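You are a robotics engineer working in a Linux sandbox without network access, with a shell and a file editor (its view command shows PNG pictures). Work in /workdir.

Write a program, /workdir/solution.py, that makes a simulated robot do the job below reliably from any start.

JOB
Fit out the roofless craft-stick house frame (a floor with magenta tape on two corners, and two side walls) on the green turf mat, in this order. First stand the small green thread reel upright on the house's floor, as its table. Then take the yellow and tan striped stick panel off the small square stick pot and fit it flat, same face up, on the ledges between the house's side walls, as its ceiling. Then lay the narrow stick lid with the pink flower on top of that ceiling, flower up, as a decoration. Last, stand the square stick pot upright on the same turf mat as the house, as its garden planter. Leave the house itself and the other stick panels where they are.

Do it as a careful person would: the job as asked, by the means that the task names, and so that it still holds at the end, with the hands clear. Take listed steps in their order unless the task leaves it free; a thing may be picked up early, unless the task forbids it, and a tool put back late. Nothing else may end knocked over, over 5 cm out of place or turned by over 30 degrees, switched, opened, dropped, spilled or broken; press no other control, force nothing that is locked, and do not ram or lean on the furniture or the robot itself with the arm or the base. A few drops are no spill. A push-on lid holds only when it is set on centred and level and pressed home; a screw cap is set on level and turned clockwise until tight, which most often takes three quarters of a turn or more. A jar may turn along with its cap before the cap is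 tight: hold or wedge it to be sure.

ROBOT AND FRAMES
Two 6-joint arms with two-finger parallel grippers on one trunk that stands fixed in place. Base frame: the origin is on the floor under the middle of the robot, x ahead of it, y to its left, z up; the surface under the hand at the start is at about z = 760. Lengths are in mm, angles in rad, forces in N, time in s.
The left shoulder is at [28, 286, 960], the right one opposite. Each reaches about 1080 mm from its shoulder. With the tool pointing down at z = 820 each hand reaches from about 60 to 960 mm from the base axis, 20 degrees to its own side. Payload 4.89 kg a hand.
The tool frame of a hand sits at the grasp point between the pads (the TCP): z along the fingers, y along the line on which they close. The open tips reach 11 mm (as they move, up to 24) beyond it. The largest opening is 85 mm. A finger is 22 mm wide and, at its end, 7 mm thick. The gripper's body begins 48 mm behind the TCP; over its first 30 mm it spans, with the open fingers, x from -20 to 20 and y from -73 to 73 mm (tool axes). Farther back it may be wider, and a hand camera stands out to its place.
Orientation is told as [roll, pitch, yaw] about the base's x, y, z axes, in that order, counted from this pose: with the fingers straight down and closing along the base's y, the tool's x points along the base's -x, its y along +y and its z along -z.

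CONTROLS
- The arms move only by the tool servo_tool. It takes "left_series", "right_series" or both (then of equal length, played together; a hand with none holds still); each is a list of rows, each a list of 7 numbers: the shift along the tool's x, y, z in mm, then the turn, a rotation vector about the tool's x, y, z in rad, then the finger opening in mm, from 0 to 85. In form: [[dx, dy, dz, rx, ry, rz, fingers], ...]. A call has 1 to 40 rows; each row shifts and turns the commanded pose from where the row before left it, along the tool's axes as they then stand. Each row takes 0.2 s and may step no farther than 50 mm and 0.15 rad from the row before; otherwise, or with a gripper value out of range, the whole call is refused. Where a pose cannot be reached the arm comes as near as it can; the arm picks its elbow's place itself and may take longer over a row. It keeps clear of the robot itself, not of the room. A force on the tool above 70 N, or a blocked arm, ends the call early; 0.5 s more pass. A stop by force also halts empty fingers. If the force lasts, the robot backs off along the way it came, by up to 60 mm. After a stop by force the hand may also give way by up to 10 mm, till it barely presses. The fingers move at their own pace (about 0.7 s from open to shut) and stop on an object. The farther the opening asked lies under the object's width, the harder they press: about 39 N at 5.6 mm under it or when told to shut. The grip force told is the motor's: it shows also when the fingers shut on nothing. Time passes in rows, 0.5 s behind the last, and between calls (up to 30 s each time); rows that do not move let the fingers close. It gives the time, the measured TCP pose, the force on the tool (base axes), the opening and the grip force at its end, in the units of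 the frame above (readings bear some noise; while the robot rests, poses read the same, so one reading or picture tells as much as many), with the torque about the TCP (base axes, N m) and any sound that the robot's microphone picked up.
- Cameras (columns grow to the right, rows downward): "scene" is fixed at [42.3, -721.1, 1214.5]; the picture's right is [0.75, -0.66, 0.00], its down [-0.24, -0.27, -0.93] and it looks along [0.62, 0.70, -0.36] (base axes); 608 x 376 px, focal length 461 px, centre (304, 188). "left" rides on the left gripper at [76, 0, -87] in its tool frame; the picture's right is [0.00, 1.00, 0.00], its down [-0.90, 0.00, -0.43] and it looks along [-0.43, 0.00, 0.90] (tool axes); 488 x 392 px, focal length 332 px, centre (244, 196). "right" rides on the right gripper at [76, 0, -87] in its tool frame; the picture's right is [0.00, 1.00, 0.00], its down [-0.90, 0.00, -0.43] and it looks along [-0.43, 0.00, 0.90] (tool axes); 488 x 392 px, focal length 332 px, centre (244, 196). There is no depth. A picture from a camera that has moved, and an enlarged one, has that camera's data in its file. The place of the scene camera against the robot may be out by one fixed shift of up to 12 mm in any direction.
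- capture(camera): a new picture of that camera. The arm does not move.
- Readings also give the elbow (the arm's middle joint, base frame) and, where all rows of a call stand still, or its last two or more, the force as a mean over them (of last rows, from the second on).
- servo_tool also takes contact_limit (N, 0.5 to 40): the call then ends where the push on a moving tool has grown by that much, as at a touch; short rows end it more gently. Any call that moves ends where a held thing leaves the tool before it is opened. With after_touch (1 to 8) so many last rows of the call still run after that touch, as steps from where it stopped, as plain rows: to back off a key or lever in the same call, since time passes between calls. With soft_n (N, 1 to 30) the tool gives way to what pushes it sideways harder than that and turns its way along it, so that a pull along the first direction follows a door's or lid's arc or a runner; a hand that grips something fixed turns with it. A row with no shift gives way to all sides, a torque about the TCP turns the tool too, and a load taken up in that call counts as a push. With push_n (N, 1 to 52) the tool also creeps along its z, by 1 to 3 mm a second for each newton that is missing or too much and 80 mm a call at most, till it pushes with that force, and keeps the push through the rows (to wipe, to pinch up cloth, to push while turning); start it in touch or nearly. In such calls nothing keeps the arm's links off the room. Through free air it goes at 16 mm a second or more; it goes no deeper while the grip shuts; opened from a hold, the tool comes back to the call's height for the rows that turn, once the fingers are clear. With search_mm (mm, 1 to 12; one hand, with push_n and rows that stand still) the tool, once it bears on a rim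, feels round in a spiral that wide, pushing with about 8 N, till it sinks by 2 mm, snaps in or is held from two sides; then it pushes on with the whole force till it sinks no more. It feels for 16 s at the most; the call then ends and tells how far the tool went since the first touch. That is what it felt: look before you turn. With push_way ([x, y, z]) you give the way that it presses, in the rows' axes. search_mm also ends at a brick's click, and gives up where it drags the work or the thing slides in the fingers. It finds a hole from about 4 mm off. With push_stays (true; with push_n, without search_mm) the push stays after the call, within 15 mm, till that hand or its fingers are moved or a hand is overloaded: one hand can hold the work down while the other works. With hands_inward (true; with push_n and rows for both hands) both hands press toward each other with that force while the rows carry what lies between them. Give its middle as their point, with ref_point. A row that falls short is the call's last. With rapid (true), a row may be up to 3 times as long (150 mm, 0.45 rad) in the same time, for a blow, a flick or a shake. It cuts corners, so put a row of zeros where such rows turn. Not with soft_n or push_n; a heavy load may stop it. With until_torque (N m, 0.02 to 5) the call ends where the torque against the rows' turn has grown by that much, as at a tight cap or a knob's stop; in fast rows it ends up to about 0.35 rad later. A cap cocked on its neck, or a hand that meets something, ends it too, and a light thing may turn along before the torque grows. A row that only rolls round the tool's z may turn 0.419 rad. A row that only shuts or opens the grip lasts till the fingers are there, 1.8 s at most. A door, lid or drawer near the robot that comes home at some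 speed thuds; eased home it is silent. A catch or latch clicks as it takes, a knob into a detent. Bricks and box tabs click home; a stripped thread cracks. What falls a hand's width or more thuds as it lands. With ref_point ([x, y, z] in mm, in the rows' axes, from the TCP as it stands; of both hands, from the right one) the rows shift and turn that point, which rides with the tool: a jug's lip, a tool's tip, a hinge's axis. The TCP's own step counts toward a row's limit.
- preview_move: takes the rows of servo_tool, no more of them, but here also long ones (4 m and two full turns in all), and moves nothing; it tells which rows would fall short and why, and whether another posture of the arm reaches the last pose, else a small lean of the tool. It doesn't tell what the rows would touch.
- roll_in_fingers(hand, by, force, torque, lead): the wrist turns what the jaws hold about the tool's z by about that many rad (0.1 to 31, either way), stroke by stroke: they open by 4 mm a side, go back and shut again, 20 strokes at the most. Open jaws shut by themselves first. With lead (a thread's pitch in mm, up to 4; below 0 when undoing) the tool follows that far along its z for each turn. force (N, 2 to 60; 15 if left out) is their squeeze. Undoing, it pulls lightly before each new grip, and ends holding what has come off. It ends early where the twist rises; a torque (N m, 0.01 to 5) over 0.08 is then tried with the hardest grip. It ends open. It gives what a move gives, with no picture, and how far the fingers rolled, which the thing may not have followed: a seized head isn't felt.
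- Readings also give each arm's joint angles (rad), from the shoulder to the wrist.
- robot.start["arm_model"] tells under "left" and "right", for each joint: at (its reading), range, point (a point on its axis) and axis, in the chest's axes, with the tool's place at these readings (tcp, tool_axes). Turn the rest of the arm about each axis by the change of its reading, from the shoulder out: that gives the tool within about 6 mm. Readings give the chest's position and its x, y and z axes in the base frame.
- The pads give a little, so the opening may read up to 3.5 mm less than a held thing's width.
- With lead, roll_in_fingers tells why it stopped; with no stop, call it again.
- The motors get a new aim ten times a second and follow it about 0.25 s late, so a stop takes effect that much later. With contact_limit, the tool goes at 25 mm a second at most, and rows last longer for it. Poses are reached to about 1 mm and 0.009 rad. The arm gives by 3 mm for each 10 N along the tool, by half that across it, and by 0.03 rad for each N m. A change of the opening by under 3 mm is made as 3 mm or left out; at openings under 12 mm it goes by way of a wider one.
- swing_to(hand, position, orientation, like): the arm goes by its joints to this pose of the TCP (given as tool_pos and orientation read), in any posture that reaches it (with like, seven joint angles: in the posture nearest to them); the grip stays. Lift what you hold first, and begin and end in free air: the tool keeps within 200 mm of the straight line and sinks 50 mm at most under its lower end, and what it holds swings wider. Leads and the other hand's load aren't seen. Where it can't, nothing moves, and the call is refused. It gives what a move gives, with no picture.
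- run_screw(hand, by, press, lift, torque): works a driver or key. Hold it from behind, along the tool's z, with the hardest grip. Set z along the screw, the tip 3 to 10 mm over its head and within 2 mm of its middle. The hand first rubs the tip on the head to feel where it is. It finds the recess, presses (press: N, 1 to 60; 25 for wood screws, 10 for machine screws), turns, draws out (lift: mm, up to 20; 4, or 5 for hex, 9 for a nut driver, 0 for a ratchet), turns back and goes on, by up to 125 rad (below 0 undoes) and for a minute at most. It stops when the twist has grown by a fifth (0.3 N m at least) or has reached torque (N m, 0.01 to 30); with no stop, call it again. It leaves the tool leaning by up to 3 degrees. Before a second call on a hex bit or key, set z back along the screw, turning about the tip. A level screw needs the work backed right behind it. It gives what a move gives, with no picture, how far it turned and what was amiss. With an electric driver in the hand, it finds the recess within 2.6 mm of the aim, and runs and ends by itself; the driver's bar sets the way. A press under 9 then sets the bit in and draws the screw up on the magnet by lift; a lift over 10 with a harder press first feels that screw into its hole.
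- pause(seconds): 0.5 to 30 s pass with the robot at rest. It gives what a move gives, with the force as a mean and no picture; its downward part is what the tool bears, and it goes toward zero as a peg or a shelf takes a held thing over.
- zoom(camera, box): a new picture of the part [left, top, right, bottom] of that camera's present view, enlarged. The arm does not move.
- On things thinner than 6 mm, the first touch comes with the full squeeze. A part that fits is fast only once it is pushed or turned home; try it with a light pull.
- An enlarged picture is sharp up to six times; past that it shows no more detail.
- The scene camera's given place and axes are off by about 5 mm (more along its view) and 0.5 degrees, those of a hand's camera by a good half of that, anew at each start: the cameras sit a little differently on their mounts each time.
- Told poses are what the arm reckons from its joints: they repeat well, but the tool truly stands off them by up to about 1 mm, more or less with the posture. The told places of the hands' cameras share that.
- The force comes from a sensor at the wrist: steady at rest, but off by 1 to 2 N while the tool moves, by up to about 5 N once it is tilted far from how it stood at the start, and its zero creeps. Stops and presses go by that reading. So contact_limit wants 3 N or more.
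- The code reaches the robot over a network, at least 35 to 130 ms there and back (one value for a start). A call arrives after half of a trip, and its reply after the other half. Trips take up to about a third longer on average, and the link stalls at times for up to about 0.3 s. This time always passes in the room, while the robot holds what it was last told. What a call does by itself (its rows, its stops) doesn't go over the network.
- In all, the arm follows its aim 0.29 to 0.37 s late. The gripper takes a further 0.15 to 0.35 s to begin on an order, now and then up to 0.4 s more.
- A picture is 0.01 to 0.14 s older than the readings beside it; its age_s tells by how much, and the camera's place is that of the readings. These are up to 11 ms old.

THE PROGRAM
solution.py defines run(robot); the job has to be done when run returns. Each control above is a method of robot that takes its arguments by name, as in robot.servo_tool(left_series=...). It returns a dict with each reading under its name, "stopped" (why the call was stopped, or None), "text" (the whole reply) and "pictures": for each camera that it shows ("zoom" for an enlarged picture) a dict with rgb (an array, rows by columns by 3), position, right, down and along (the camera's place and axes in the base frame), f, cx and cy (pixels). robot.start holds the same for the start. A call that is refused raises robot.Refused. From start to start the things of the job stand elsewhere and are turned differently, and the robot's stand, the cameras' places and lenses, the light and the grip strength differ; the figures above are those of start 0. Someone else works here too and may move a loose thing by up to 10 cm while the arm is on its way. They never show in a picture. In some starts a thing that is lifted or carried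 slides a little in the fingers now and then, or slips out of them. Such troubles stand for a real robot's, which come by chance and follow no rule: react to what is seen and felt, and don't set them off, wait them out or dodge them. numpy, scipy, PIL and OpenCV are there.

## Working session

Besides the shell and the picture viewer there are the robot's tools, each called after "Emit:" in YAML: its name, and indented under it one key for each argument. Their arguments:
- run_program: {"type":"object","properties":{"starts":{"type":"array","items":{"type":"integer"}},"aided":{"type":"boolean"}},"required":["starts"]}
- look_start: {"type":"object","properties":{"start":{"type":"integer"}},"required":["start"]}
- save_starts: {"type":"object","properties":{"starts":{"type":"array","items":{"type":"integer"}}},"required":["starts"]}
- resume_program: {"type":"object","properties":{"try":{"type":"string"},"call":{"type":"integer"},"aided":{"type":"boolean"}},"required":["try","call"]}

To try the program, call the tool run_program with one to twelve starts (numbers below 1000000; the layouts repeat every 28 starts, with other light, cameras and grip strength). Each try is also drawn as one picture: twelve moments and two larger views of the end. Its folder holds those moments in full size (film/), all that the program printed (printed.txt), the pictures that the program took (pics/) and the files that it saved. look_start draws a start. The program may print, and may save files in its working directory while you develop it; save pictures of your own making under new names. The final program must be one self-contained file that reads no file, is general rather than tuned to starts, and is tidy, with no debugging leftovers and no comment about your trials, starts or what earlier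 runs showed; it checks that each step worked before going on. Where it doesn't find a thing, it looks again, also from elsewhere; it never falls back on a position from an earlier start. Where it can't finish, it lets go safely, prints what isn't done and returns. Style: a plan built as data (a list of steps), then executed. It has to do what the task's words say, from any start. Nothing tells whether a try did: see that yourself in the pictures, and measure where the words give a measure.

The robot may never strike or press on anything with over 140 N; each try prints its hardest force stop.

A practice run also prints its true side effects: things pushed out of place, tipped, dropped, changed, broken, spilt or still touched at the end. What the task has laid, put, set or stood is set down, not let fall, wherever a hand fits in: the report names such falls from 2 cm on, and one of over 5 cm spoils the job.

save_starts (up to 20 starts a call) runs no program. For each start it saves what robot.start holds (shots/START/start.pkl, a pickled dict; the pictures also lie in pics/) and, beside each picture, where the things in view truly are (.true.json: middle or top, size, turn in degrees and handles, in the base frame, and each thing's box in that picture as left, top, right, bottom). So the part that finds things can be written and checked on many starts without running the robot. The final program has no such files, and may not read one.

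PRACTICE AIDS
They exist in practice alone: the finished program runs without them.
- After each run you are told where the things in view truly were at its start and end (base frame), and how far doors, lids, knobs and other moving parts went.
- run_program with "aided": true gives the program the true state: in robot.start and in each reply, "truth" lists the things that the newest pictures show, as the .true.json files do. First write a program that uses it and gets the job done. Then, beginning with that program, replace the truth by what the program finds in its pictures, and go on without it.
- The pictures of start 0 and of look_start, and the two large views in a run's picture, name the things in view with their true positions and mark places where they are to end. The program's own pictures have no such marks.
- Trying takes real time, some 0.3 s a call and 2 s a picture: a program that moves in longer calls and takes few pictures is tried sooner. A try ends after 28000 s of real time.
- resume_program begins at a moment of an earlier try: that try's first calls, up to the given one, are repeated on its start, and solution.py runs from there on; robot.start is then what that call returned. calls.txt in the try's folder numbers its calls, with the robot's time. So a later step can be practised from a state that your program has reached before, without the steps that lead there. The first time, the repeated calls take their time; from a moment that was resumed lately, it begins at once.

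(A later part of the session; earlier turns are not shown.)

```bash
cd /workdir && cat src/25_things.py src/30_hand.py
```

```text
# ---------------------------------------------------------------- the things of the job

TABLE_Z = 760.0
FLOOR_OVER_MAT = 20.0
CEILING_OVER_FLOOR = 75.0
PANEL_ON_POT = 49.0


def prism(corners, bottom, top):
    return np.array([(x, y, z) for x, y in corners for z in (bottom, top)], float)


def silhouette(colour, solid):
    """For a convex solid, a function that gives the edges of its outline in a view."""
    def edges(view, pose):
        corners = solid[cv2.convexHull(view.project(pose(solid)).astype(np.float32), returnPoints=False)[:, 0]]
        eye = pose.inverse()(view.camera.p)
        sides = []
        for start, end in zip(corners, np.roll(corners, -1, axis=0)):
            normal = np.cross(end - start, start - eye)
            normal *= np.sign(normal @ (start - solid.mean(axis=0))) / np.linalg.norm(normal)
            sides.append(edge(colour, start, end, normal))
        return joined(sides)
    return edges


# A thing's frame has its origin on the face that it rests on; the panel's lies on its top face.
# `key` is the middle of its largest patch of `colour`, and `radius` the size of that patch.
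Thing = namedtuple("Thing", "name colour key radius yaws edges solid")

REEL_SOLID = prism(circle(0, 0, 16)[1:], 0, 20)
REEL_EDGES = rim(GREEN, circle(0, 0, 16), 20) + rim(GREEN, circle(0, 0, 6.2, 12)[::-1], 20)
REEL = Thing("reel", GREEN, (0, 0, 16), 16, [0], lambda view, pose: REEL_EDGES, REEL_SOLID)

PANEL_STRIPES = joined([edge(PALE, (-50, y, 0), (50, y, 0), (0, side, 0), 6)
                        for y, side in ((35, 1), (15, -1), (-15, 1), (-25, -1))])
PANEL_EDGES = joined([PANEL_STRIPES]
                     + [edge(WOOD, (56.3 * s, -55, 0), (56.3 * s, 55, 0), (s, 0, 0), 10) for s in (-1, 1)]
                     + [edge(WOOD, (-50, 55 * s, 0), (50, 55 * s, 0), (0, s, 0), 6) for s in (-1, 1)])
PANEL = Thing("panel", WOOD, (0, 0, 0), 55, np.radians(range(0, 360, 5)), lambda view, pose: PANEL_EDGES,
              block((-57, 57), (-55, 55), (-4, 0)))
PANEL_IN_HOUSE = PANEL._replace(edges=lambda view, pose: PANEL_STRIPES)

LID_MARKS = joined([rim(PINK, circle(29.5 + 14.7 * math.cos(a), 7.8 + 14.7 * math.sin(a), 6.7, 4, a - 1.3, 2.6), 20)
                    for a in np.radians(range(-20, 340, 72))]
                   + [edge(PINK, (-44 + 2 * s, -17, 3), (-42.2 + 2 * s, 16, 3), (s, 0, 0)) for s in (-1, 1)])
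LID_EDGES = LID_MARKS + rim(WOOD, [(5, 19.4), (-22, 17.5)], 2) + rim(WOOD, [(-38, -20), (30, -23.6)], 2)
LID = Thing("lid", PINK, (29.5, 7.8, 20), 16, np.radians(range(0, 360, 5)), lambda view, pose: LID_EDGES,
            np.r_[block((-51, 49), (-24, 20), (0,)), prism(circle(29.5, 7.8, 21, 8), 18, 26)])
LID_ON_WOOD = LID._replace(edges=lambda view, pose: LID_MARKS)

POT_RIM = np.array([(29.3, 37.6), (-28.7, 30.6), (-29.3, -37.6), (28.7, -30.6)])
POT_SOLID = np.r_[prism(POT_RIM, 33, 43.5), prism(0.96 * POT_RIM, 0, 1)]
POT = Thing("pot", WOOD, (0, 0, 30), 31, np.radians(range(-90, 90, 6)), silhouette(WOOD, POT_SOLID), POT_SOLID)

# The house's frame lies in the middle of its floor, x leading in from the side with the tapes.
HOUSE_FRONT = joined([edge(MAGENTA, (-55.5, 43.7 * s, 0), (-51, 43.7 * s, 0), (0, -s, 0), 0.5) for s in (-1, 1)]
                     + [edge(MAGENTA, (-49.8, 45 * s, 0), (-49.8, 51 * s, 0), (1, 0, 0), 2) for s in (-1, 1)]
                     + [edge(LIGHT, (-56.6, -40, 0), (-56.6, 40, 0), (-1, 0, 0))])
HOUSE_EDGES = HOUSE_FRONT + edge(WOOD, (56.7, -45, 0), (56.7, 45, 0), (1, 0, 0))
HOUSE_SOLIDS = [block((-60, 65), ys, (0, top)) for ys, top in (((-56, 56), 0), ((-64, -56), 136), ((56, 64), 136))]
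TAPE = (-53.0, 49.5)

NEAR_SHIFTS = grid(np.arange(-10, 10.1, 2.5), np.arange(-10, 10.1, 2.5), [0])


def likeness(view, thing, pose):
    return agreement(view, thing.edges(view, pose), pose)


def clearest(view, thing, poses, least=0.5):
    """The one of these poses at which the picture shows the thing best, or None if it shows at none."""
    best = max(filter(None, poses), key=lambda pose: likeness(view, thing, pose), default=None)
    return best if best and likeness(view, thing, best) > least else None


def settled(view, thing, guesses):
    """The thing's pose fitted to the picture, starting close to the best of these guesses."""
    scores = np.array([agreement(view, thing.edges(view, pose), pose, 2.5, NEAR_SHIFTS) for pose in guesses])
    guess, shift = np.unravel_index(scores.argmax(), scores.shape)
    pose = guesses[guess] + NEAR_SHIFTS[shift]
    return refine(view, thing.edges(view, pose), pose, (0, 1, 5) if len(thing.yaws) > 1 else (0, 1))


def spot(view, thing, level, near=(0, 0, 0), within=math.inf):
    """The pose of the thing if the picture shows it resting at this level, else None."""
    poses = []
    for centre, radius in view.patches(thing.colour):
        key = view.on_level(centre, level + thing.key[2])
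        if 0.6 < radius * view.pixel_size(key) / thing.radius < 1.6 and np.linalg.norm((key - near)[:2]) < within:
            poses.append(settled(view, thing, [Pose(key, yawed(a)).moved(*-np.array(thing.key)) for a in thing.yaws]))
    return clearest(view, thing, poses)


def sight(view, thing, expected, within, least=0.5):
    """The pose of a thing that ought to be at `expected`, or None if the picture doesn't show it thereabouts."""
    poses = [settled(view, thing, [expected]), spot(view, thing, expected.p[2], expected.p, within)]
    return clearest(view, thing, poses, least)


def spot_house(view):
    """The house's pose, from the pair of magenta patches that has its floor's edges about it; else None."""
    patches = [centre for centre, radius in view.patches(MAGENTA, 0.3) if radius < 0.025 * view.f]
    best_score, best = 0.3, None
    for pair in itertools.combinations(patches, 2):
        eye = view.camera.p
        rays = view.on_level(np.array(pair), eye[2] - 1) - eye
        right, left = sorted(eye + rays * 2 * TAPE[1] / np.linalg.norm(rays[0] - rays[1]), key=lambda p: p[1])
        pose = Pose((left + right) / 2, yawed(math.atan2(right[0] - left[0], left[1] - right[1]))).moved(x=-TAPE[0])
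        if TABLE_Z < pose.p[2] < TABLE_Z + 200 and abs(pose.yaw) < rad(45):
            pose = refine(view, HOUSE_EDGES, pose, (0, 1, 2, 5), (6, 4, 3, 2.5))
            score = agreement(view, HOUSE_EDGES, pose)
            if score > best_score:
                best_score, best = score, pose
    return best


# ---------------------------------------------------------------- arms

WRIST_UNDER = (0.3, 0.4, 0.0, 1.5, 2.5, 1.57, 0.0)      # the posture with the longest reach
WRIST_OVER = (0.3, 0.4, 0.0, 1.5, -0.2, -1.57, 0.0)     # keeps the wrist off the table under a flat tool
CAMERA_MOUNT = Pose([76, 0, -87], squared_up(np.array([[0, -0.902, -0.431], [1, 0, 0], [0, -0.431, 0.902]])))
SAFE_Z = 960.0
PARKING = np.array([500.0, 540.0, 1080.0])

# Points on the open gripper, its camera and the wrist, in the tool's frame.
HAND_HULL = np.r_[block((-11, 11), (-38, -30, 30, 38), (21, 10, 0, -10)),
                  block((-14, 14), (-60, -45, -30, 30, 45, 60), (-20, -35)),
                  block((-20, 20), range(-72, 73, 18), (-48, -63, -78)),
                  block((-40, 40), range(-40, 41, 20), (-100, -130, -160, -200)),
                  block((60, 95), (-25, 0, 25), (-75, -105))]


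def camera_pose(target, distance, heading, dip, roll):
    """The tool pose from which the hand's camera looks at `target` along that heading and dip."""
    camera = pointing(heading, dip, roll) @ yawed(math.pi / 2)
    return Pose(np.asarray(target) - distance * camera[:, 2], camera) @ CAMERA_MOUNT.inverse()


class Kinematics:
    """The arm model that the robot tells at the start."""

    JOINTS = [0, 1, 3, 4, 5, 6]

    def __init__(self, start, name):
        model = start["arm_model"][name]
        chest = Pose(start["chest position"], squared_up(np.array(start["chest axes"]).T))
        self.zero = np.array(model["at"])
        self.limits = np.array(model["range"])
        self.limits[3, 0] = 0.3
        self.points = chest(model["point"])
        self.axes = np.array(model["axis"]) @ chest.R.T
        self.tool = chest @ Pose(model["tcp"], squared_up(np.array(model["tool_axes"]).T))

    def forward(self, q):
        """The tool's pose, and a point and the axis of each joint."""
        frame, points, axes = Pose(), [], []
        for j in self.JOINTS:
            points.append(frame(self.points[j]))
            axes.append(frame.R @ self.axes[j])
            spin = cv2.Rodrigues(self.axes[j] * (q[j] - self.zero[j]))[0]
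            frame = frame @ Pose(self.points[j] - spin @ self.points[j], spin)
        return frame @ self.tool, np.array(points), np.array(axes)

    def solve(self, goal, seed, free_roll=False, spare=0.04):
        """Joint angles near `seed` that reach `goal` and stay `spare` inside their limits, or None."""
        q = np.array(seed, float)
        for _ in range(40):
            tool, points, axes = self.forward(q)
            miss = np.r_[(goal.p - tool.p) / 300, turn_vector(goal.R @ tool.R.T)]
            if np.abs(miss).max() < 1e-3:
                break
            jacobian = np.r_[np.cross(axes, tool.p - points).T / 300, axes.T]
            step = np.linalg.solve(jacobian.T @ jacobian + 1e-3 * np.eye(6), jacobian.T @ miss)
            q[self.JOINTS] += step * min(1.0, 0.4 / np.abs(step).max())
            q[3] = max(q[3], 0.1)
        else:
            return None
        if free_roll:
            q[6] = wrap(q[6])
        inside = (q > self.limits[:, 0] + spare) & (q < self.limits[:, 1] - spare)
        same_wrist = q[5] * np.sign(seed[5]) > 0.2 + spare
        outer = np.r_[points[3:], [tool.p]][:, :2]
        off_trunk = np.linalg.norm(outer, axis=1).min() > 220 + 200 * spare
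        off_mount = np.linalg.norm(outer - points[0, :2], axis=1).min() > 180 + 200 * spare
        return q if inside[self.JOINTS].all() and same_wrist and off_trunk and off_mount else None

    def line(self, start, q, goal, stride=40.0, spare=0.04):
        """Poses on a straight line to `goal`, yawing whichever way round the wrist allows, and the last angles."""
        twist = Rotation.from_matrix(goal.R @ start.R.T).as_quat()
        short_way = wrap(2 * math.atan2(twist[2], twist[3]))
        for yaw in (short_way, short_way - math.copysign(2 * math.pi, short_way)):
            rest = turn_vector(start.R.T @ yawed(-yaw) @ goal.R)
            count = math.ceil(max(np.linalg.norm(goal.p - start.p) / stride,
                                  (abs(yaw) + np.linalg.norm(rest)) / 0.13, 1))
            poses, angles = [], q
            for t in np.arange(1, count + 1) / count:
                poses.append(Pose(start.p + t * (goal.p - start.p), yawed(t * yaw) @ start.R @ turn(t * rest)))
                angles = self.solve(poses[-1], angles, spare=spare)
                if angles is None:
                    break
            else:
                return poses, angles
        return None, None

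    def can_follow(self, poses, posture):
        """Joint angles at the first of these poses if straight lines through them all can be run, else None."""
        first = q = self.solve(poses[0], posture, free_roll=True, spare=0.1)
        for start, goal in zip(poses, poses[1:]):
            if q is not None:
                q = self.line(start, q, goal, stride=80.0, spare=0.1)[1]
        return None if q is None else first


class Hand:
    """One arm with its gripper and camera."""

    def __init__(self, robot, name):
        self.robot, self.name = robot, name
        self.side = 1 if name == "left" else -1
        self.arm = Kinematics(robot.start, name)
        self.reading = robot.start
        self.aim = self.pose
        self.opening = 85.0
        self.white = None
        self.mount, self.mount_clarity = CAMERA_MOUNT, 0.3

    @property
    def pose(self):
        angles = self.reading[self.name + "_orientation"]
        return Pose(self.reading[self.name + "_tool_pos"], Rotation.from_euler("xyz", angles).as_matrix() @ TOOL_DOWN)

    @property
    def joints(self):
        return np.array(self.reading[self.name + "_joint angles"])

    @property
    def width(self):
        return self.reading[self.name + "_width"]

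    def _play(self, poses, openings, **options):
        """Send the tool through these poses. Tells why it stopped early, or None."""
        rows, last = [], self.aim
        for pose, opening in zip(poses, openings):
            step = last.inverse() @ pose
            rows.append([float(v) for v in (*step.p, *turn_vector(step.R), opening)])
            last = pose
        for first in range(0, len(rows), 40):
            self.reading = self.robot.servo_tool(**{self.name + "_series": rows[first:first + 40]}, **options)
            if self.reading["stopped"]:
                self.aim = self.pose
                return self.reading["stopped"]
        self.aim = last
        return None

    def _confirm(self, goal, stopped):
        miss = goal.inverse() @ self.pose
        if stopped or np.linalg.norm(miss.p) > 6 or np.linalg.norm(turn_vector(miss.R)) > 0.05:
            self.aim = self.pose
            raise Trouble(f"the {self.name} hand did not get where it was sent ({stopped or 'it fell short'})")
        self.aim = goal @ Pose(0.25 * miss.p, turn(0.25 * turn_vector(miss.R)))

    def move(self, goal, opening=None, stride=40.0):
        """Go straight to `goal`, `stride` mm a row."""
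        poses, _ = self.arm.line(self.aim, self.joints, goal, stride)
        if poses is None:
            raise Trouble(f"the {self.name} arm has no straight way to its next pose")
        if opening is not None:
            self.opening = opening
        self._confirm(goal, self._play(poses, [self.opening] * len(poses)))

    def lower(self, depth):
        """Sink by `depth` at most, till something is touched. Tells whether it was."""
        count = math.ceil(depth / 1.5)
        start = self.aim
        poses = [start + UP * (-depth * k / count) for k in range(1, count + 1)]
        stopped = self._play(poses, [self.opening] * count, contact_limit=3)
        self.aim = Pose(self.aim.p, start.R)
        return stopped is not None

    def fingers(self, *openings, press=0):
        """Step the fingers through these openings, bearing down with `press` N meanwhile."""
        options = {"push_n": press, "push_way": (self.aim.R.T @ -UP).tolist()} if press else {}
        self.opening = openings[-1]
        self._play([self.aim] * len(openings), openings, **options)
        if press:
            self.aim = Pose(self.pose.p, self.aim.R)

    def wait(self, seconds):
        self.reading = self.robot.pause(seconds=seconds)

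    def swing(self, goal, joints):
        angles = Rotation.from_matrix(goal.R @ TOOL_DOWN).as_euler("xyz")
        self.reading = self.robot.swing_to(hand=self.name, position=goal.p.tolist(), orientation=angles.tolist(),
                                           like=[float(v) for v in joints])
        self._confirm(goal, self.reading["stopped"])

    def cross(self, goal, joints):
        """Go through free air to `goal`: straight if the wrist allows, once unwound; else draw back and swing."""
        unwind = joints[6] - self.joints[6]
        if abs(unwind) > 2.5:
            way_round = np.sign(self.arm.axes[6] @ self.arm.tool.R[:, 2])
            poses = [self.aim @ Pose(R=yawed(way_round * angle)) for angle in np.linspace(0, unwind, 17)[1:]]
            self._confirm(poses[-1], self._play(poses, [self.opening] * len(poses)))
        if self.arm.line(self.aim, self.joints, goal)[0] is None:
            with suppress(Trouble):
                self.move(self.aim + (PARKING * [1, self.side, 1] - self.aim.p) / 2)
        if self.arm.line(self.aim, self.joints, goal)[0] is None:
            self.swing(goal, joints)
        self.move(goal)

    def travel(self, goal, joints):
        """Go up, across and down to `goal` in the posture of `joints`. The posture is changed out at the side."""
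        if self.aim.p[2] < SAFE_Z - 5:
            self.move(self.aim + UP * (SAFE_Z - self.aim.p[2]))
        if self.joints[5] * joints[5] < 0:
            self.park()
            self.swing(*self.parking(joints))
        if goal.p[2] < SAFE_Z:
            self.cross(goal + UP * (SAFE_Z - goal.p[2]), joints)
            self.move(goal)
        else:
            self.cross(goal, joints)

    def parking(self, joints):
        """A pose out of the way in the posture of `joints`, and its joint angles."""
        posture, axes = (WRIST_UNDER, pointing(0, rad(80), 0)) if joints[5] > 0 else (WRIST_OVER, pointing(0, rad(35)))
        pose = Pose(PARKING * [1, self.side, 1], axes)
        return pose, self.arm.solve(pose, posture, free_roll=True)

    def park(self):
        pose, joints = self.parking(self.joints)
        if np.linalg.norm(pose.p - self.aim.p) > 5:
            self.travel(pose, joints)

    def face(self, target, distance, heading, dip, rolls, postures=(WRIST_UNDER, WRIST_OVER)):
        """Bring the camera to look at `target`, with the roll and posture that are nearest. Tells whether it can."""
        goals = [camera_pose(target, distance, heading, dip, roll) for roll in rolls]
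        ways = [(goal, self.arm.solve(goal, posture, free_roll=True, spare=0.1)) for goal in goals for posture in postures]
        ways = [(goal, joints) for goal, joints in ways if joints is not None]
        if ways:
            self.travel(*min(ways, key=lambda way: abs(way[1] - self.joints).sum()))
        return bool(ways)

    def _view(self, picture):
        return View(picture, self.pose @ self.mount, self.white, map(self.pose, finger_solids(self.width)))

    def view(self):
        return self._view(self.robot.capture(camera=self.name)["pictures"][self.name])

    def close_up(self, target, half):
        """An enlarged view of what lies within `half` mm of `target`."""
        lens = self.robot.start["pictures"][self.name]
        size = np.array(lens["rgb"].shape[1::-1])
        local = (self.pose @ self.mount).inverse()(target)
        reach = size * min(half * lens["f"] / local[2] / size[1], 0.5)
        centre = np.clip([lens["cx"], lens["cy"]] + lens["f"] * local[:2] / local[2], reach, size - reach)
        box = [int(v) for v in (*(centre - reach), *(centre + reach))]
        return self._view(self.robot.zoom(camera=self.name, box=box)["pictures"]["zoom"])

    def overview(self, y):
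        """A view straight down on the table. The white paper gives the colour balance, the fingers the mount."""
        if not self.face([520, y, TABLE_Z], 460, 0, math.pi / 2, [0], [WRIST_UNDER]):
            raise Trouble(f"the {self.name} hand cannot get over the table")
        picture = self.robot.capture(camera=self.name)["pictures"][self.name]
        if self.white is None:
            pixels = picture["rgb"].reshape(-1, 3).astype(float)
            self.white = np.median(pixels[pixels.sum(axis=1) > np.median(pixels.sum(axis=1))], axis=0)
        clarity, mount = mount_from_fingers(View(picture, CAMERA_MOUNT, self.white), self.width)
        if clarity > self.mount_clarity:
            self.mount, self.mount_clarity = mount, clarity
        return self._view(picture)
```

```bash
cd /workdir && cat src/40_steps.py; cat dev/spy.py; cat mk.sh dev/exp.sh dev/ed.py
```

```text
# ---------------------------------------------------------------- the work

OVERVIEWS = {"right": (-150, -300), "left": (210, 60)}      # where across the table each hand looks down
HOUSE_LOOKOUTS = ((30, 50), (130, 45), (-70, 45))           # y and dip for a first look beyond the table
INSPECTIONS = ((260, 0, 65), (260, -20, 58), (300, 0, 80), (280, 15, 58))   # distance, heading and dip
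ROLLS = np.radians([0, 90, 180, 270])
TABLE_CELLS = grid(np.arange(100, 900, 4.0), np.arange(-600, 600, 4.0), [TABLE_Z]).reshape(200, 300, 3)

# One way to do an errand: `turn` is the thing's symmetry that the grip is taken with.
Way = namedtuple("Way", "hand turn grip joints")
Load = namedtuple("Load", "hand errand trail")


def apart(thing, pose, other):
    """How far the thing's corners lie from each other in these two poses."""
    return np.linalg.norm(pose(thing.solid) - other(thing.solid), axis=1).max()


def touches(points, pose, solid, margin=6.0):
    """Whether a point lies in or under the box about this solid."""
    local = pose.inverse()(points)
    return ((local < solid.max(axis=0) + margin).all(axis=1)
            & (local[:, :2] > solid.min(axis=0)[:2] - margin).all(axis=1)).any()


class Job:
    """What has been seen so far, and the actions that the plan is made of."""

    def __init__(self, robot):
        self.hands = {name: Hand(robot, name) for name in OVERVIEWS}
        self.left, self.right = self.hands["left"], self.hands["right"]
        self.house = None
        self.clutter = None
        self.places = {}        # by name: things that are at rest, with their poses
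        self.goals = {}         # by name: where things that have been brought to the house ought to be
        self.load = None

    def make_room(self, hand):
        (self.right if hand is self.left else self.left).park()

    # ---- looking

    def survey(self, errands):
        """Note where the things lie and which parts of the table are bare."""
        views = [hand.overview(y) for hand in self.hands.values() for y in OVERVIEWS[hand.name]]
        paper = np.array([view.sample(PAPER, view.project(TABLE_CELLS)) for view in views])
        bare = (np.nansum(paper, axis=0) + 0.05) / (np.isfinite(paper).sum(axis=0) + 0.1)
        self.clutter = ndimage.gaussian_filter(1 - bare, 2)
        for errand in errands:
            pose = next(filter(None, (spot(view, errand.thing, errand.level) for view in views)), None)
            if pose:
                self.places[errand.thing.name] = errand.thing, pose

    def find_house(self):
        """Find the house from afar, then measure it from in front."""
        self.make_room(self.left)
        for y, dip in HOUSE_LOOKOUTS:
            if not self.left.face([880, y, TABLE_Z + 100], 420, rad(-10), rad(dip), [0]):
                continue
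            rough = spot_house(self.left.view())
            if rough and self.left.face(rough([-20, 0, 30]), 280, rough.yaw, rad(50), [math.pi], [WRIST_OVER]):
                self.house = spot_house(self.left.close_up(rough([-20, 0, 30]), 95))
                if self.house:
                    return
        raise Trouble("the house is not to be seen")

    def mat_view(self, hand, y):
        self.make_room(hand)
        if not hand.face(self.house([-110, y, -FLOOR_OVER_MAT]), 330, -hand.side * rad(10), rad(62), [0]):
            raise Trouble("the mat is out of reach")
        return hand.view()

    def search(self, errand):
        """Look for the thing all over the table, then on the mat and on the house's floor."""
        for name in sorted(self.hands, key=lambda name: name != errand.hands[0]):
            self.make_room(self.hands[name])
            for y in OVERVIEWS[name]:
                pose = spot(self.hands[name].overview(y), errand.thing, errand.level)
                if pose:
                    return pose
        view = self.mat_view(self.hands[errand.hands[0]], 0)
        mat, floor = self.house([-130, 0, -FLOOR_OVER_MAT]), self.house([-10, 0, 0])
        pose = spot(view, errand.thing, floor[2], floor, 55) or spot(view, errand.thing, mat[2], mat, 170)
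        if not pose:
            raise Trouble(f"the {errand.thing.name} is not to be seen the right way up")
        return pose

    def in_place(self, errand, eye):
        """Whether the thing is seen where it ought to be, from any of a few sides."""
        self.make_room(eye)
        goal = self.goals[errand.thing.name]
        for distance, heading, dip in INSPECTIONS:
            if eye.face(goal.p, distance, self.house.yaw + eye.side * rad(heading), rad(dip), ROLLS):
                pose = sight(eye.close_up(goal.p, 90), errand.placed, goal, 80)
                if pose and (abs(self.house.R.T @ (pose.p - goal.p))[:2] < errand.tolerance).all():
                    self.places[errand.thing.name] = errand.thing, pose
                    return True
        return False

    # ---- goals, in the house's frame

    def floor_spot(self):
        """A little toward the front, so that the gripper's body stays outside the walls."""
        return Pose([-21, 0, 0])

    def ledges(self):
        """Post the right hand above the house to watch the panel go in, and measure the house from there."""
        self.make_room(self.right)
        if not any(self.right.face(self.house([-55, 0, 60]), 290, self.house.yaw, rad(dip), [math.pi / 2], [WRIST_UNDER])
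                   for dip in (75, 68, 60)):
            raise Trouble("the right hand cannot get above the house")
        view = self.right.close_up(self.house.p, 75)
        house = refine(view, HOUSE_EDGES, self.house, reaches=(6, 4, 3, 2.5))
        if agreement(view, HOUSE_EDGES, house) < 0.3:
            self.find_house()
            raise Trouble("the house was not where it had been")
        self.house = house
        return self.ceiling_spot()

    def ceiling_spot(self):
        return Pose([0, 0, CEILING_OVER_FLOOR])

    def turf_spot(self):
        """The place with the most free turf about it, in front of the house and rather off its doorway."""
        view = self.mat_view(self.left, 60)
        cells = grid(np.arange(-200, 0, 2.0), np.arange(-200, 200, 2.0), [-FLOOR_OVER_MAT])
        turf = view.sample(TURF, view.project(self.house(cells))) > 0.5
        room = 2 * ndimage.distance_transform_edt(np.pad(turf.reshape(100, 200), 1))[1:-1, 1:-1].ravel()
        best = (room - 0.05 * abs(cells[:, 1] - 100)).argmax()
        if room[best] < 40:
            raise Trouble("no free turf is to be seen in front of the house")
        return Pose(cells[best])

    # ---- carrying

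    def crowding(self, tool):
        """How much the hand in this pose would be among other things."""
        points = tool(HAND_HULL)
        cells = (points - TABLE_CELLS[0, 0])[:, :2].T / 4
        clutter = ndimage.map_coordinates(self.clutter, cells, order=1) @ ramp(points[:, 2] - TABLE_Z, 90, 10)
        solids = [(pose, thing.solid) for thing, pose in self.places.values()]
        solids += [(self.house, solid) for solid in HOUSE_SOLIDS]
        return clutter + 100 * sum(touches(points, *solid) for solid in solids)

    def route(self, errand, lifted, put):
        """The tool's poses up to the front of the goal: step by step, so that the thing is never far above a surface."""
        stops = [put + self.house.R @ stop for stop in errand.stops]
        stops = [stop for stop in stops[:-1] if stop.p[2] > lifted.p[2] + 10] + stops[-1:]
        return [lifted, lifted + UP * (stops[0].p[2] - lifted.p[2]), *stops]

    def choose(self, errand, pose, goal):
        """The least crowded and least twisted way to take the thing with which the arm also gets to the goal."""
        ways = []
        for (i, name), (k, grip), angle in itertools.product(enumerate(errand.hands), enumerate(errand.grips), errand.turns):
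            hand, frame = self.hands[name], pose @ Pose(R=yawed(angle))
            take = frame @ grip.take
            twist = abs(wrap(math.atan2(take.R[1, 2], take.R[0, 2]) + 0.3 * hand.side))
            ways.append((self.crowding(take) + 2 * twist + 20 * i + 2 * k, hand, angle, grip, frame))
        for _, hand, angle, grip, frame in sorted(ways, key=lambda way: way[0]):
            take, put = frame @ grip.take, goal @ grip.hold
            before = take + frame.R @ errand.standoff
            route = self.route(errand, take + frame.R @ errand.lift, put)
            joints = hand.arm.can_follow([before + UP * (SAFE_Z - before.p[2]), before, take, *route, put], errand.posture)
            if joints is not None:
                return Way(hand, Pose(R=yawed(angle)), grip, joints)
        raise Trouble(f"no arm can take the {errand.thing.name} where it lies and bring it to its place")

    def approach(self, errand, pose, goal):
        """Bring the open fingers about the thing, looking on the way and following it if it is moved."""
        for _ in range(5):
            way = self.choose(errand, pose, goal)
            if not errand.watched:
                self.make_room(way.hand)
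            for stage, standoff in enumerate((errand.standoff + 90 * UP, errand.standoff, 0 * UP)):
                frame = pose @ way.turn
                station = frame @ way.grip.take + frame.R @ standoff
                if stage == 0:
                    way.hand.travel(station, way.joints)
                else:
                    way.hand.move(station, errand.opening, stride=12 if stage == 2 else 20)
                view = way.hand.view()
                seen = sight(view, errand.thing, pose, 160, least=0.3)
                if not seen and stage == 0:
                    raise Trouble(f"the {errand.thing.name} is no longer where it was seen")
                moved = not seen or apart(errand.thing, seen, pose) > (20, 2 * errand.slack, errand.slack)[stage]
                pose = clearest(view, errand.thing, [seen], 0.6) or pose
                if moved:
                    break
            else:
                return way, frame
            if stage == 2:
                way.hand.move(station + frame.R @ errand.standoff, stride=12)
        raise Trouble(f"the {errand.thing.name} does not stay in one place")

    def grasp(self, errand, hand):
        if errand.press:
            hand.lower(12)
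        hand.fingers(*errand.closing, press=errand.press)
        if not errand.width[0] < hand.width < errand.width[1]:
            hand.fingers(errand.opening, errand.opening)
            raise Trouble(f"the fingers did not close on the {errand.thing.name} as they should")
        self.load = Load(hand, errand, [])

    def carry(self, goal, stride=20.0):
        hand, errand, trail = self.load
        trail.append(hand.aim)
        hand.move(goal, stride=8 if goal.p[2] > hand.aim.p[2] + 5 else stride)
        if hand.width < 0.8 * errand.width[0]:
            raise Trouble(f"the {errand.thing.name} has slipped in the fingers")

    def watch(self, thing, way, hold):
        """The tool's pose in the frame of the held thing, as the right hand's camera sees it."""
        expected = way.hand.pose @ hold.inverse() @ way.turn.inverse()
        pose = sight(self.right.close_up(expected.p, 75), thing, expected.level(), 40, least=0.4)
        if not pose or apart(thing, pose, expected) > 30:
            raise Trouble(f"the {thing.name} is not seen where the hand should hold it")
        return (pose @ way.turn).inverse() @ way.hand.pose

    def set_down(self, errand, way, goal):
        """Bring the held thing in over its goal and lower it till it rests; a watched one till it rests true."""
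        hand, hold = way.hand, way.grip.hold
        self.goals[errand.thing.name] = goal @ way.turn.inverse()
        if errand.watched:
            hold = self.watch(errand.thing, way, hold)
            self.carry(goal @ hold + self.house.R @ errand.stops[-1], 15)
        self.carry(goal @ hold + UP * errand.hover, 15)
        for _ in range(3):
            if errand.watched:
                across = self.watch(errand.placed, way, hold)       # between the walls only the stripes stand out
                hold = Pose([hold.p[0], *across.p[1:]], across.R)
                self.carry(goal @ hold + UP * 7, 5)
            if not hand.lower(hand.aim.p[2] - (goal @ hold).p[2] + 10):
                raise Trouble(f"the {errand.thing.name} came down on nothing")
            if not errand.watched or abs((goal.inverse() @ hand.pose @ self.watch(errand.placed, way, hold).inverse()).p[1]) < 1.2:
                break
            self.carry(hand.aim + UP * 7, 5)
        else:
            raise Trouble(f"the {errand.thing.name} does not settle between the walls")
        self.release(hand.width + 11)
        hand.move(hand.aim + self.house.R @ [-50, 0, 50], 85)

    def release(self, opening):
        hand, self.load = self.load.hand, None
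        hand.fingers(opening, opening)
        hand.move(hand.aim.moved(z=-60), stride=12)

    def bring(self, errand, pose):
        """Take the thing from where it is seen and set it down at the errand's goal. Gives the hand that did it."""
        goal = errand.goal(self)
        goal = self.house @ goal
        way, frame = self.approach(errand, pose, goal)
        self.grasp(errand, way.hand)
        for stop in self.route(errand, way.hand.aim + frame.R @ errand.lift, goal @ way.grip.hold):
            self.carry(stop)
        self.set_down(errand, way, goal)
        return way.hand

    def deliver(self, errand):
        """Take a thing to its place, and see that it is there."""
        thing, eye = errand.thing, self.right if errand.watched else self.hands[errand.hands[0]]
        if thing.name in self.goals and self.in_place(errand, eye):
            return
        hand = self.bring(errand, self.places.pop(thing.name)[1] if thing.name in self.places else self.search(errand))
        if not self.in_place(errand, eye if errand.watched else hand):
            raise Trouble(f"the {thing.name} is not seen in its place")

    def stand_down(self):
        """Put back what is held, by the way it came, and get both hands clear."""
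        if self.load:
            hand, errand, trail = self.load
            hand.wait(1)
            if hand.width > 0.8:
                with suppress(Trouble):
                    for pose in trail[:0:-1]:
                        hand.move(pose, stride=20)
                hand.lower(min(hand.aim.p[2] - (trail[0].p[2] if trail else TABLE_Z) + 3, 250))
                self.release(errand.opening)
            self.load = None
        for hand in sorted(self.hands.values(), key=lambda hand: hand.aim.p[2]):
            with suppress(Trouble):
                if hand.aim.p[2] < SAFE_Z:
                    hand.move(hand.aim.moved(z=-60), stride=12)
            hand.opening = 85.0
            hand.park()


# ---------------------------------------------------------------- the plan

# The tool's pose in the thing's frame as the fingers close, and once they hold it.
Grip = namedtuple("Grip", "take hold")

Errand = namedtuple("Errand", [
    "thing", "placed",      # how it looks on the table, and at its goal
    "level",                # the height of its frame where it waits
    "hands", "posture",     # who may take it, best first, and with which wrist
    "grips", "turns",       # how it may be taken, best first, and its symmetries
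    "standoff", "lift",     # in its frame: where the fingers come from, and where they go first with it
    "slack",                # how far it may be from where the fingers are aimed
    "opening", "closing",   # the fingers' opening on the way in, and the openings they shut by
    "press",                # N with which the tips bear on the table while they shut
    "width",                # the openings that mean a good hold
    "goal",                 # gives its place in the house's frame
    "stops", "hover",       # from its place, along the house's axes: where it passes on the way, and how high it comes in
    "watched",              # whether the other hand's camera guides it in
    "tolerance",            # how far along and across the house it may end from its goal
])


def tips_at(point, axes, opening, beyond):
    """The tool pose whose finger tips, at this opening, reach `beyond` past the point."""
    return Pose(point, axes).moved(z=beyond - tip_reach(opening))


def reel_grip():
    """From the side with a flat tool, which fits in at the house's front."""
    pose = tips_at([0, 0, 15.5], pointing(0, rad(27)), 32, 8)
    return Grip(pose, pose)


def panel_grip():
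    """By its faces at the overhanging edge; the lower finger tips it up till it lies along the tool."""
    return Grip(tips_at([-39, 0, 14.8], pointing(0, rad(12), math.pi / 2), 2, 0),
                Pose([-66, 0, -1], pointing(0, 0, math.pi / 2)))


def lid_grip(dip, roll):
    """By its long edges at the end away from the flower, with the tips' lower corners on the table."""
    pose = tips_at([-36, 0, 0], pointing(0, rad(dip), rad(roll)), 52, 0).moved(x=11 if roll else -11)
    return Grip(pose + 5 * UP, pose)


def pot_grip():
    """From above across either pair of its sides, clear of the bow at its near corner."""
    pose = tips_at([6, 0, 26], pointing(0, rad(70), 0), 62, 5)
    return Grip(pose, pose)


LID_GRIPS = [lid_grip(*how) for how in ((75, 180), (70, 180), (65, 180), (75, 0), (65, 0), (60, 180), (55, 180))]
STAND_REEL = Errand(
    REEL, REEL, TABLE_Z, ("left", "right"), WRIST_OVER, [reel_grip()], np.radians(range(-120, 121, 10)),
    standoff=np.array([-40, 0, 40]), lift=(-18, 0, 19), slack=5, opening=60, closing=(44, 36, 0, 0), press=0, width=(28, 35),
    goal=Job.floor_spot, stops=[(-250, 0, -32), (-220, 0, 26)], hover=14, watched=False, tolerance=(20, 30))
FIT_PANEL = Errand(
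    PANEL, PANEL_IN_HOUSE, TABLE_Z + PANEL_ON_POT, ("left",), WRIST_OVER, [panel_grip()], (0, math.pi),
    standoff=np.array([-35, 0, 0]), lift=(0, 0, 30), slack=12, opening=54, closing=(46, 38, 30, 22, 14, 0), press=0, width=(1, 6),
    goal=Job.ledges, stops=[(-135, 0, 15)], hover=15, watched=True, tolerance=(15, 4))
LAY_LID = Errand(
    LID, LID_ON_WOOD, TABLE_Z, ("right", "left"), WRIST_UNDER, LID_GRIPS, (0,),
    standoff=np.array([0, 0, 22]), lift=(0, 0, 25), slack=5, opening=52, closing=(49, 46, 43, 40, 37, 0, 0, 0), press=4,
    width=(38, 44), goal=Job.ceiling_spot, stops=[(-250, 0, -107), (-250, 0, -68), (-130, 0, -68), (-130, 0, 30)], hover=22, watched=False, tolerance=(42, 40))
STAND_POT = Errand(
    POT, POT, TABLE_Z, ("left", "right"), WRIST_UNDER, [pot_grip()], np.radians([7, -90, 90, 187]),
    standoff=np.array([0, 0, 55]), lift=(0, 0, 25), slack=7, opening=85, closing=(78, 70, 62, 0, 0), press=0, width=(51, 76),
    goal=Job.turf_spot, stops=[(-20, 0, 30)], hover=20, watched=False, tolerance=(16, 25))

PLAN = [
    ("look over the table", Job.survey, [STAND_REEL, FIT_PANEL, LAY_LID]),
    ("find the house", Job.find_house),
    ("stand the reel on the house's floor", Job.deliver, STAND_REEL),
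    ("fit the panel on the ledges", Job.deliver, FIT_PANEL),
    ("lay the lid on the ceiling", Job.deliver, LAY_LID),
    ("stand the pot on the turf mat", Job.deliver, STAND_POT),
]
ATTEMPTS = 6


def run(robot):
    job = Job(robot)
    for index, (says, action, *details) in enumerate(PLAN):
        for _ in range(ATTEMPTS):
            try:
                action(job, *details)
                break
            except (Trouble, robot.Refused) as trouble:
                print(f"Could not {says}: {trouble}")
                with suppress(Trouble, robot.Refused):
                    job.stand_down()
        else:
            print("Not done: " + "; ".join(step[0] for step in PLAN[index:]))
            return
    with suppress(Trouble, robot.Refused):
        job.stand_down()
    print("All four things are in their places.")


# ======== dev logging
import pickle,sys,traceback
np.set_printoptions(precision=1,suppress=True,linewidth=200)
_T={}; _S={'n':0,'t':0,'k':0}
_NAMES={'reel':'green thread reel','lid':'flower lid','panel':'striped stick panel','pot':'square stick pot'}
def _true(name):
    o=_T.get(_NAMES.get(name,name))
    if o is None: return None
    P=Pose(o.get('centre',o.get('top')),yawed(rad(o['yaw'])))
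    if name=='reel': return Pose(P.p-[0,0,10])
    if name=='lid': return P@Pose([0,3.1,-13],yawed(rad(-6.3)))
    if name=='panel': return P@Pose([0,0,2],yawed(rad(90)))
    if name=='pot': return P@Pose(R=yawed(rad(90)))@Pose([-1.1,3.1,-23])
    return Pose(P.p,yawed(rad(4.5)))
def _err(name,pose):
    t=_true(name)
    if t is None: return ''
    return f"err {pose.p-t.p} {math.degrees(wrap(pose.yaw-t.yaw,math.pi)):.1f} tilt {_T[_NAMES.get(name,name)].get('tilt')}"
def _log(*a): print(f"[{_S['n']:3d} {_S['t']:5.1f}]",*a,flush=True)
class _Spy:
    def __init__(s,r):
        s.r=r; s.start=r.start; s.Refused=r.Refused
        for o in r.start.get('truth',[]): _T[o['name']]=o
    def __getattr__(s,k):
        def f(**a):
            _S['n']+=1; o=getattr(s.r,k)(**a); _S['t']=o.get('time_s',_S['t'])
            for t in o.get('truth',[]): _T[t['name']]=t
            snd=[l for l in o.get('text','').split('\n') if 'sound' in l.lower() or 'heard' in l.lower()]
            if (o.get('stopped') and 'as much as was asked' not in o['stopped']) or snd:
                h='left' if 'left_series' in a else 'right'
                _log('STOP',k,(o.get('stopped') or '')[:130],o.get(h+'_tool_pos'),o.get(h+'_force'),o.get(h+'_width'),snd)
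            if k=='swing_to': _log('swing',a['hand'],np.array(a['position']))
            return o
        return f
def _patch():
    g=globals(); v0=Hand._view
    def _view(s,pic):
        v=v0(s,pic); _S['k']+=1; v.k=_S['k']
        pickle.dump(dict(pic=pic,tool=(s.pose.p,s.pose.R),mount=(s.mount.p,s.mount.R),white=s.white,width=s.width,hand=s.name,truth=dict(_T)),open(f"v{v.k:02d}.pkl",'wb')); return v
    Hand._view=_view
    c0=clearest
    def cl(view,thing,poses,*a):
        poses=list(poses); r=c0(view,thing,poses,*a)
        if sys._getframe(1).f_code.co_name=='sight' or (r and sys._getframe(2).f_code.co_name!='sight'):
            _log(f'v{view.k:02d}',thing.name,[round(float(likeness(view,thing,p)),2) if p else None for p in poses],*((r.p,round(math.degrees(r.yaw)),_err(thing.name,r)) if r else ('NONE',)))
        return r
    g['clearest']=cl
    h0=spot_house
    def sh(view):
        r=h0(view); _log(f'v{view.k:02d} house',*((round(float(agreement(view,HOUSE_EDGES,r)),2),r.p,_err('house frame floor',r)) if r else ('NONE',))); return r
    g['spot_house']=sh
    def after(cls,name,say):
        f0=getattr(cls,name)
        def f(s,*a,**k):
            r=f0(s,*a,**k); _log(name,*say(s,r,*a)); return r
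        setattr(cls,name,f)
    after(Job,'choose',lambda s,r,e,p,goal:(r.hand.name,round(math.degrees((p@r.turn).yaw)),[i for i,x in enumerate(e.grips) if x is r.grip],'crowd',round(float(s.crowding(p@r.turn@r.grip.take)),1),'goal',goal.p,'house',_err('house frame floor',s.house)))
    after(Job,'grasp',lambda s,r,e,h:(h.width,h.pose.p))
    def inhand(s):
        h,n=s.load.hand,s.load.errand.thing.name; o=_T.get(_NAMES.get(n.split()[0],n))
        return (n,h.pose.p,'w',h.width,'g',h.reading.get(h.name+'_grasp_force'))+(('in tool',h.pose.inverse()(o['centre']),'tilt',o['tilt']) if o else ())
    after(Job,'carry',lambda s,r,*a:inhand(s))
    after(Hand,'wait',lambda s,r,*a:[(n,_T[v]['centre'],_T[v]['yaw'],_T[v]['tilt']) for n,v in _NAMES.items() if v in _T])
    after(Job,'in_place',lambda s,r,*a:(r,))
    after(Job,'watch',lambda s,r,e,w,h:('hold',r.p,round(math.degrees(math.atan2(r.R[1,2],r.R[0,2])),1),'in house',(s.house.inverse()@w.hand.pose@r.inverse()).p))
    after(Hand,'lower',lambda s,r,d:(r,s.pose.p,s.reading.get(s.name+'_force')))
    after(Hand,'overview',lambda s,r,y:(s.name,round(float(s.mount_clarity),2),s.mount.p))
_run0=run
def run(robot):
    old=sys.stdout; sys.stdout=open('log.txt','w'); _patch()
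    try: _run0(_Spy(robot))
    except Exception as e:
        traceback.print_exc(file=sys.stdout); print('EXC',repr(e)[:150],file=old)
    finally: sys.stdout.close(); sys.stdout=old
    print(*[l[:150] for l in open('log.txt').read().split('\n') if l.startswith(('Could','Not done','All four'))],sep='\n')
#!/bin/bash
cd /workdir; if [ "$1" = final ]; then cat src/*.py > solution.py; else cat src/*.py dev/spy.py > solution.py; fi; python -m py_compile solution.py
#!/bin/bash
# exp.sh file.py : library + experiment run() + spy
cd /workdir; cat src/*.py "$1" dev/spy.py > solution.py; python3 -c "import ast;ast.parse(open('solution.py').read())"
def sub(f,*ab):
    f='/workdir/src/'+{'b':'10_base.py','v':'20_vision.py','t':'25_things.py','h':'30_hand.py','s':'40_steps.py'}.get(f,f)
    s=open(f).read()
    for a,b in zip(ab[::2],ab[1::2]):
        assert s.count(a)==1,(a,s.count(a)); s=s.replace(a,b)
    open(f,'w').write(s)
```

```bash
cd /workdir && head -40 runs/029_start32/log.txt | cut -c1-220; echo; tail -20 runs/029_start32/calls.txt | cut -c1-250; ls runs/029_start32
```

```text
[  2   1.5] overview right 0.64 [ 75.6  -2.6 -83.4]
[  4   3.3] overview right 0.64 [ 75.6  -2.6 -83.4]
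[  6   5.1] overview left 0.64 [ 74.5   0.9 -86.5]
[  8   7.7] overview left 0.64 [ 74.5   0.9 -86.5]
[  8   7.7] v03 reel [0.77] [448.6 258.9 760. ] 0 err [ 2.6 -0.1  0. ] 0.0 tilt 0
[  8   7.7] v03 panel [0.68] [552.6 230.6 809. ] 0 err [0.6 0.6 0. ] 0.4 tilt 2
[  8   7.7] v01 lid [0.75, 0.14] [ 426.4 -228.7  760. ] 155 err [0.4 1.3 0. ] -0.6 tilt 0
[ 11  13.9] v05 house 0.73 [842.5  87.5 864.9] err [-2.5 -0.5  7.9] 0.0 tilt None
[ 13  21.4] swing left [ 500.  540. 1080.]
[ 15  25.6] v06 house 0.95 [843.9  86.1 859.6] err [-1.1 -1.9  2.6] 0.1 tilt None
[ 15  25.6] choose left -40 [0] crowd 2.8 goal [823.   84.4 859.6] house err [-1.1 -1.9  2.6] 0.1 tilt None
[ 18  30.7] v07 reel [0.84, 0.84] [445.7 258.5 760. ] 0 err [-0.3 -0.5  0. ] 0.0 tilt 0
[ 18  30.7] v07 reel [0.84] [445.7 258.5 760. ] 0 err [-0.3 -0.5  0. ] 0.0 tilt 0
Could not stand the reel on the house's floor: the left hand did not get where it was sent (it fell short)
[ 22  39.7] swing left [ 500.  540. 1080.]
[ 24  43.3] overview left 0.64 [ 74.5   0.9 -86.5]
[ 24  43.3] v08 reel [0.76] [448.4 257.8 760. ] 0 err [ 2.4 -1.2  0. ] 0.0 tilt 0
[ 24  43.3] choose left -40 [0] crowd 2.8 goal [823.   84.4 859.6] house err [-1.1 -1.9  2.6] 0.1 tilt None
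[ 26  50.8] swing left [ 500.  540. 1080.]
[ 29  54.3] v09 reel [0.85, 0.85] [445.3 258.5 760. ] 0 err [-0.7 -0.5  0. ] 0.0 tilt 0
[ 29  54.3] v09 reel [0.85] [445.3 258.5 760. ] 0 err [-0.7 -0.5  0. ] 0.0 tilt 0
Could not stand the reel on the house's floor: the left hand did not get where it was sent (it fell short)
[ 33  64.1] swing left [ 500.  540. 1080.]
[ 35  66.7] overview left 0.64 [ 74.5   0.9 -86.5]
[ 35  66.7] v10 reel [0.74] [449.9 258.9 760. ] 0 err [ 3.9 -0.1  0. ] 0.0 tilt 0
[ 35  66.7] choose left -40 [0] crowd 2.8 goal [823.   84.4 859.6] house err [-1.1 -1.9  2.6] 0.1 tilt None
[ 37  73.3] swing left [ 500.  540. 1080.]
[ 40  76.9] v11 reel [0.85, 0.85] [445.8 258.9 760. ] 0 err [-0.2 -0.1  0. ] 0.0 tilt 0
[ 40  76.9] v11 reel [0.85] [445.8 258.9 760. ] 0 err [-0.2 -0.1  0. ] 0.0 tilt 0
Could not stand the reel on the house's floor: the left hand did not get where it was sent (it fell short)
[ 44  85.9] swing left [ 500.  540. 1080.]
[ 46  89.3] overview left 0.64 [ 74.6   0.9 -86.6]
[ 46  89.3] v12 reel [0.74] [448.9 258.  760. ] 0 err [ 2.9 -1.   0. ] 0.0 tilt 0
[ 46  89.3] choose left -40 [0] crowd 2.8 goal [823.   84.4 859.6] house err [-1.1 -1.9  2.6] 0.1 tilt None
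[ 48  96.7] swing left [ 500.  540. 1080.]
[ 51 100.9] v13 reel [0.81, 0.81] [445.3 258.5 760. ] 0 err [-0.7 -0.5  0. ] 0.0 tilt 0
[ 51 100.9] v13 reel [0.81] [445.3 258.5 760. ] 0 err [-0.7 -0.5  0. ] 0.0 tilt 0
Could not stand the reel on the house's floor: the left hand did not get where it was sent (it fell short)
[ 55 110.5] swing left [ 500.  540. 1080.]
[ 57 113.9] overview left 0.64 [ 74.6   0.9 -86.7]

57 114.0 s capture
58 117.5 s servo_tool
59 121.3 s swing_to
60 123.8 s servo_tool
61 125.1 s servo_tool
62 125.2 s capture
63 126.9 s servo_tool
64 128.7 s servo_tool
65 131.0 s servo_tool
66 134.8 s swing_to
67 138.2 s servo_tool
68 138.3 s capture
69 141.9 s servo_tool
70 145.6 s swing_to
71 148.0 s servo_tool
72 149.2 s servo_tool
73 149.3 s capture
74 150.9 s servo_tool
75 152.1 s servo_tool
76 154.5 s servo_tool
calls.txt
film
film.png
log.txt
pics
printed.txt
solution.py
v01.pkl
v02.pkl
v03.pkl
v04.pkl
v05.pkl
v06.pkl
v07.pkl
v08.pkl
v09.pkl
v10.pkl
v11.pkl
v12.pkl
v13.pkl
v14.pkl
v15.pkl
v16.pkl
v17.pkl
```

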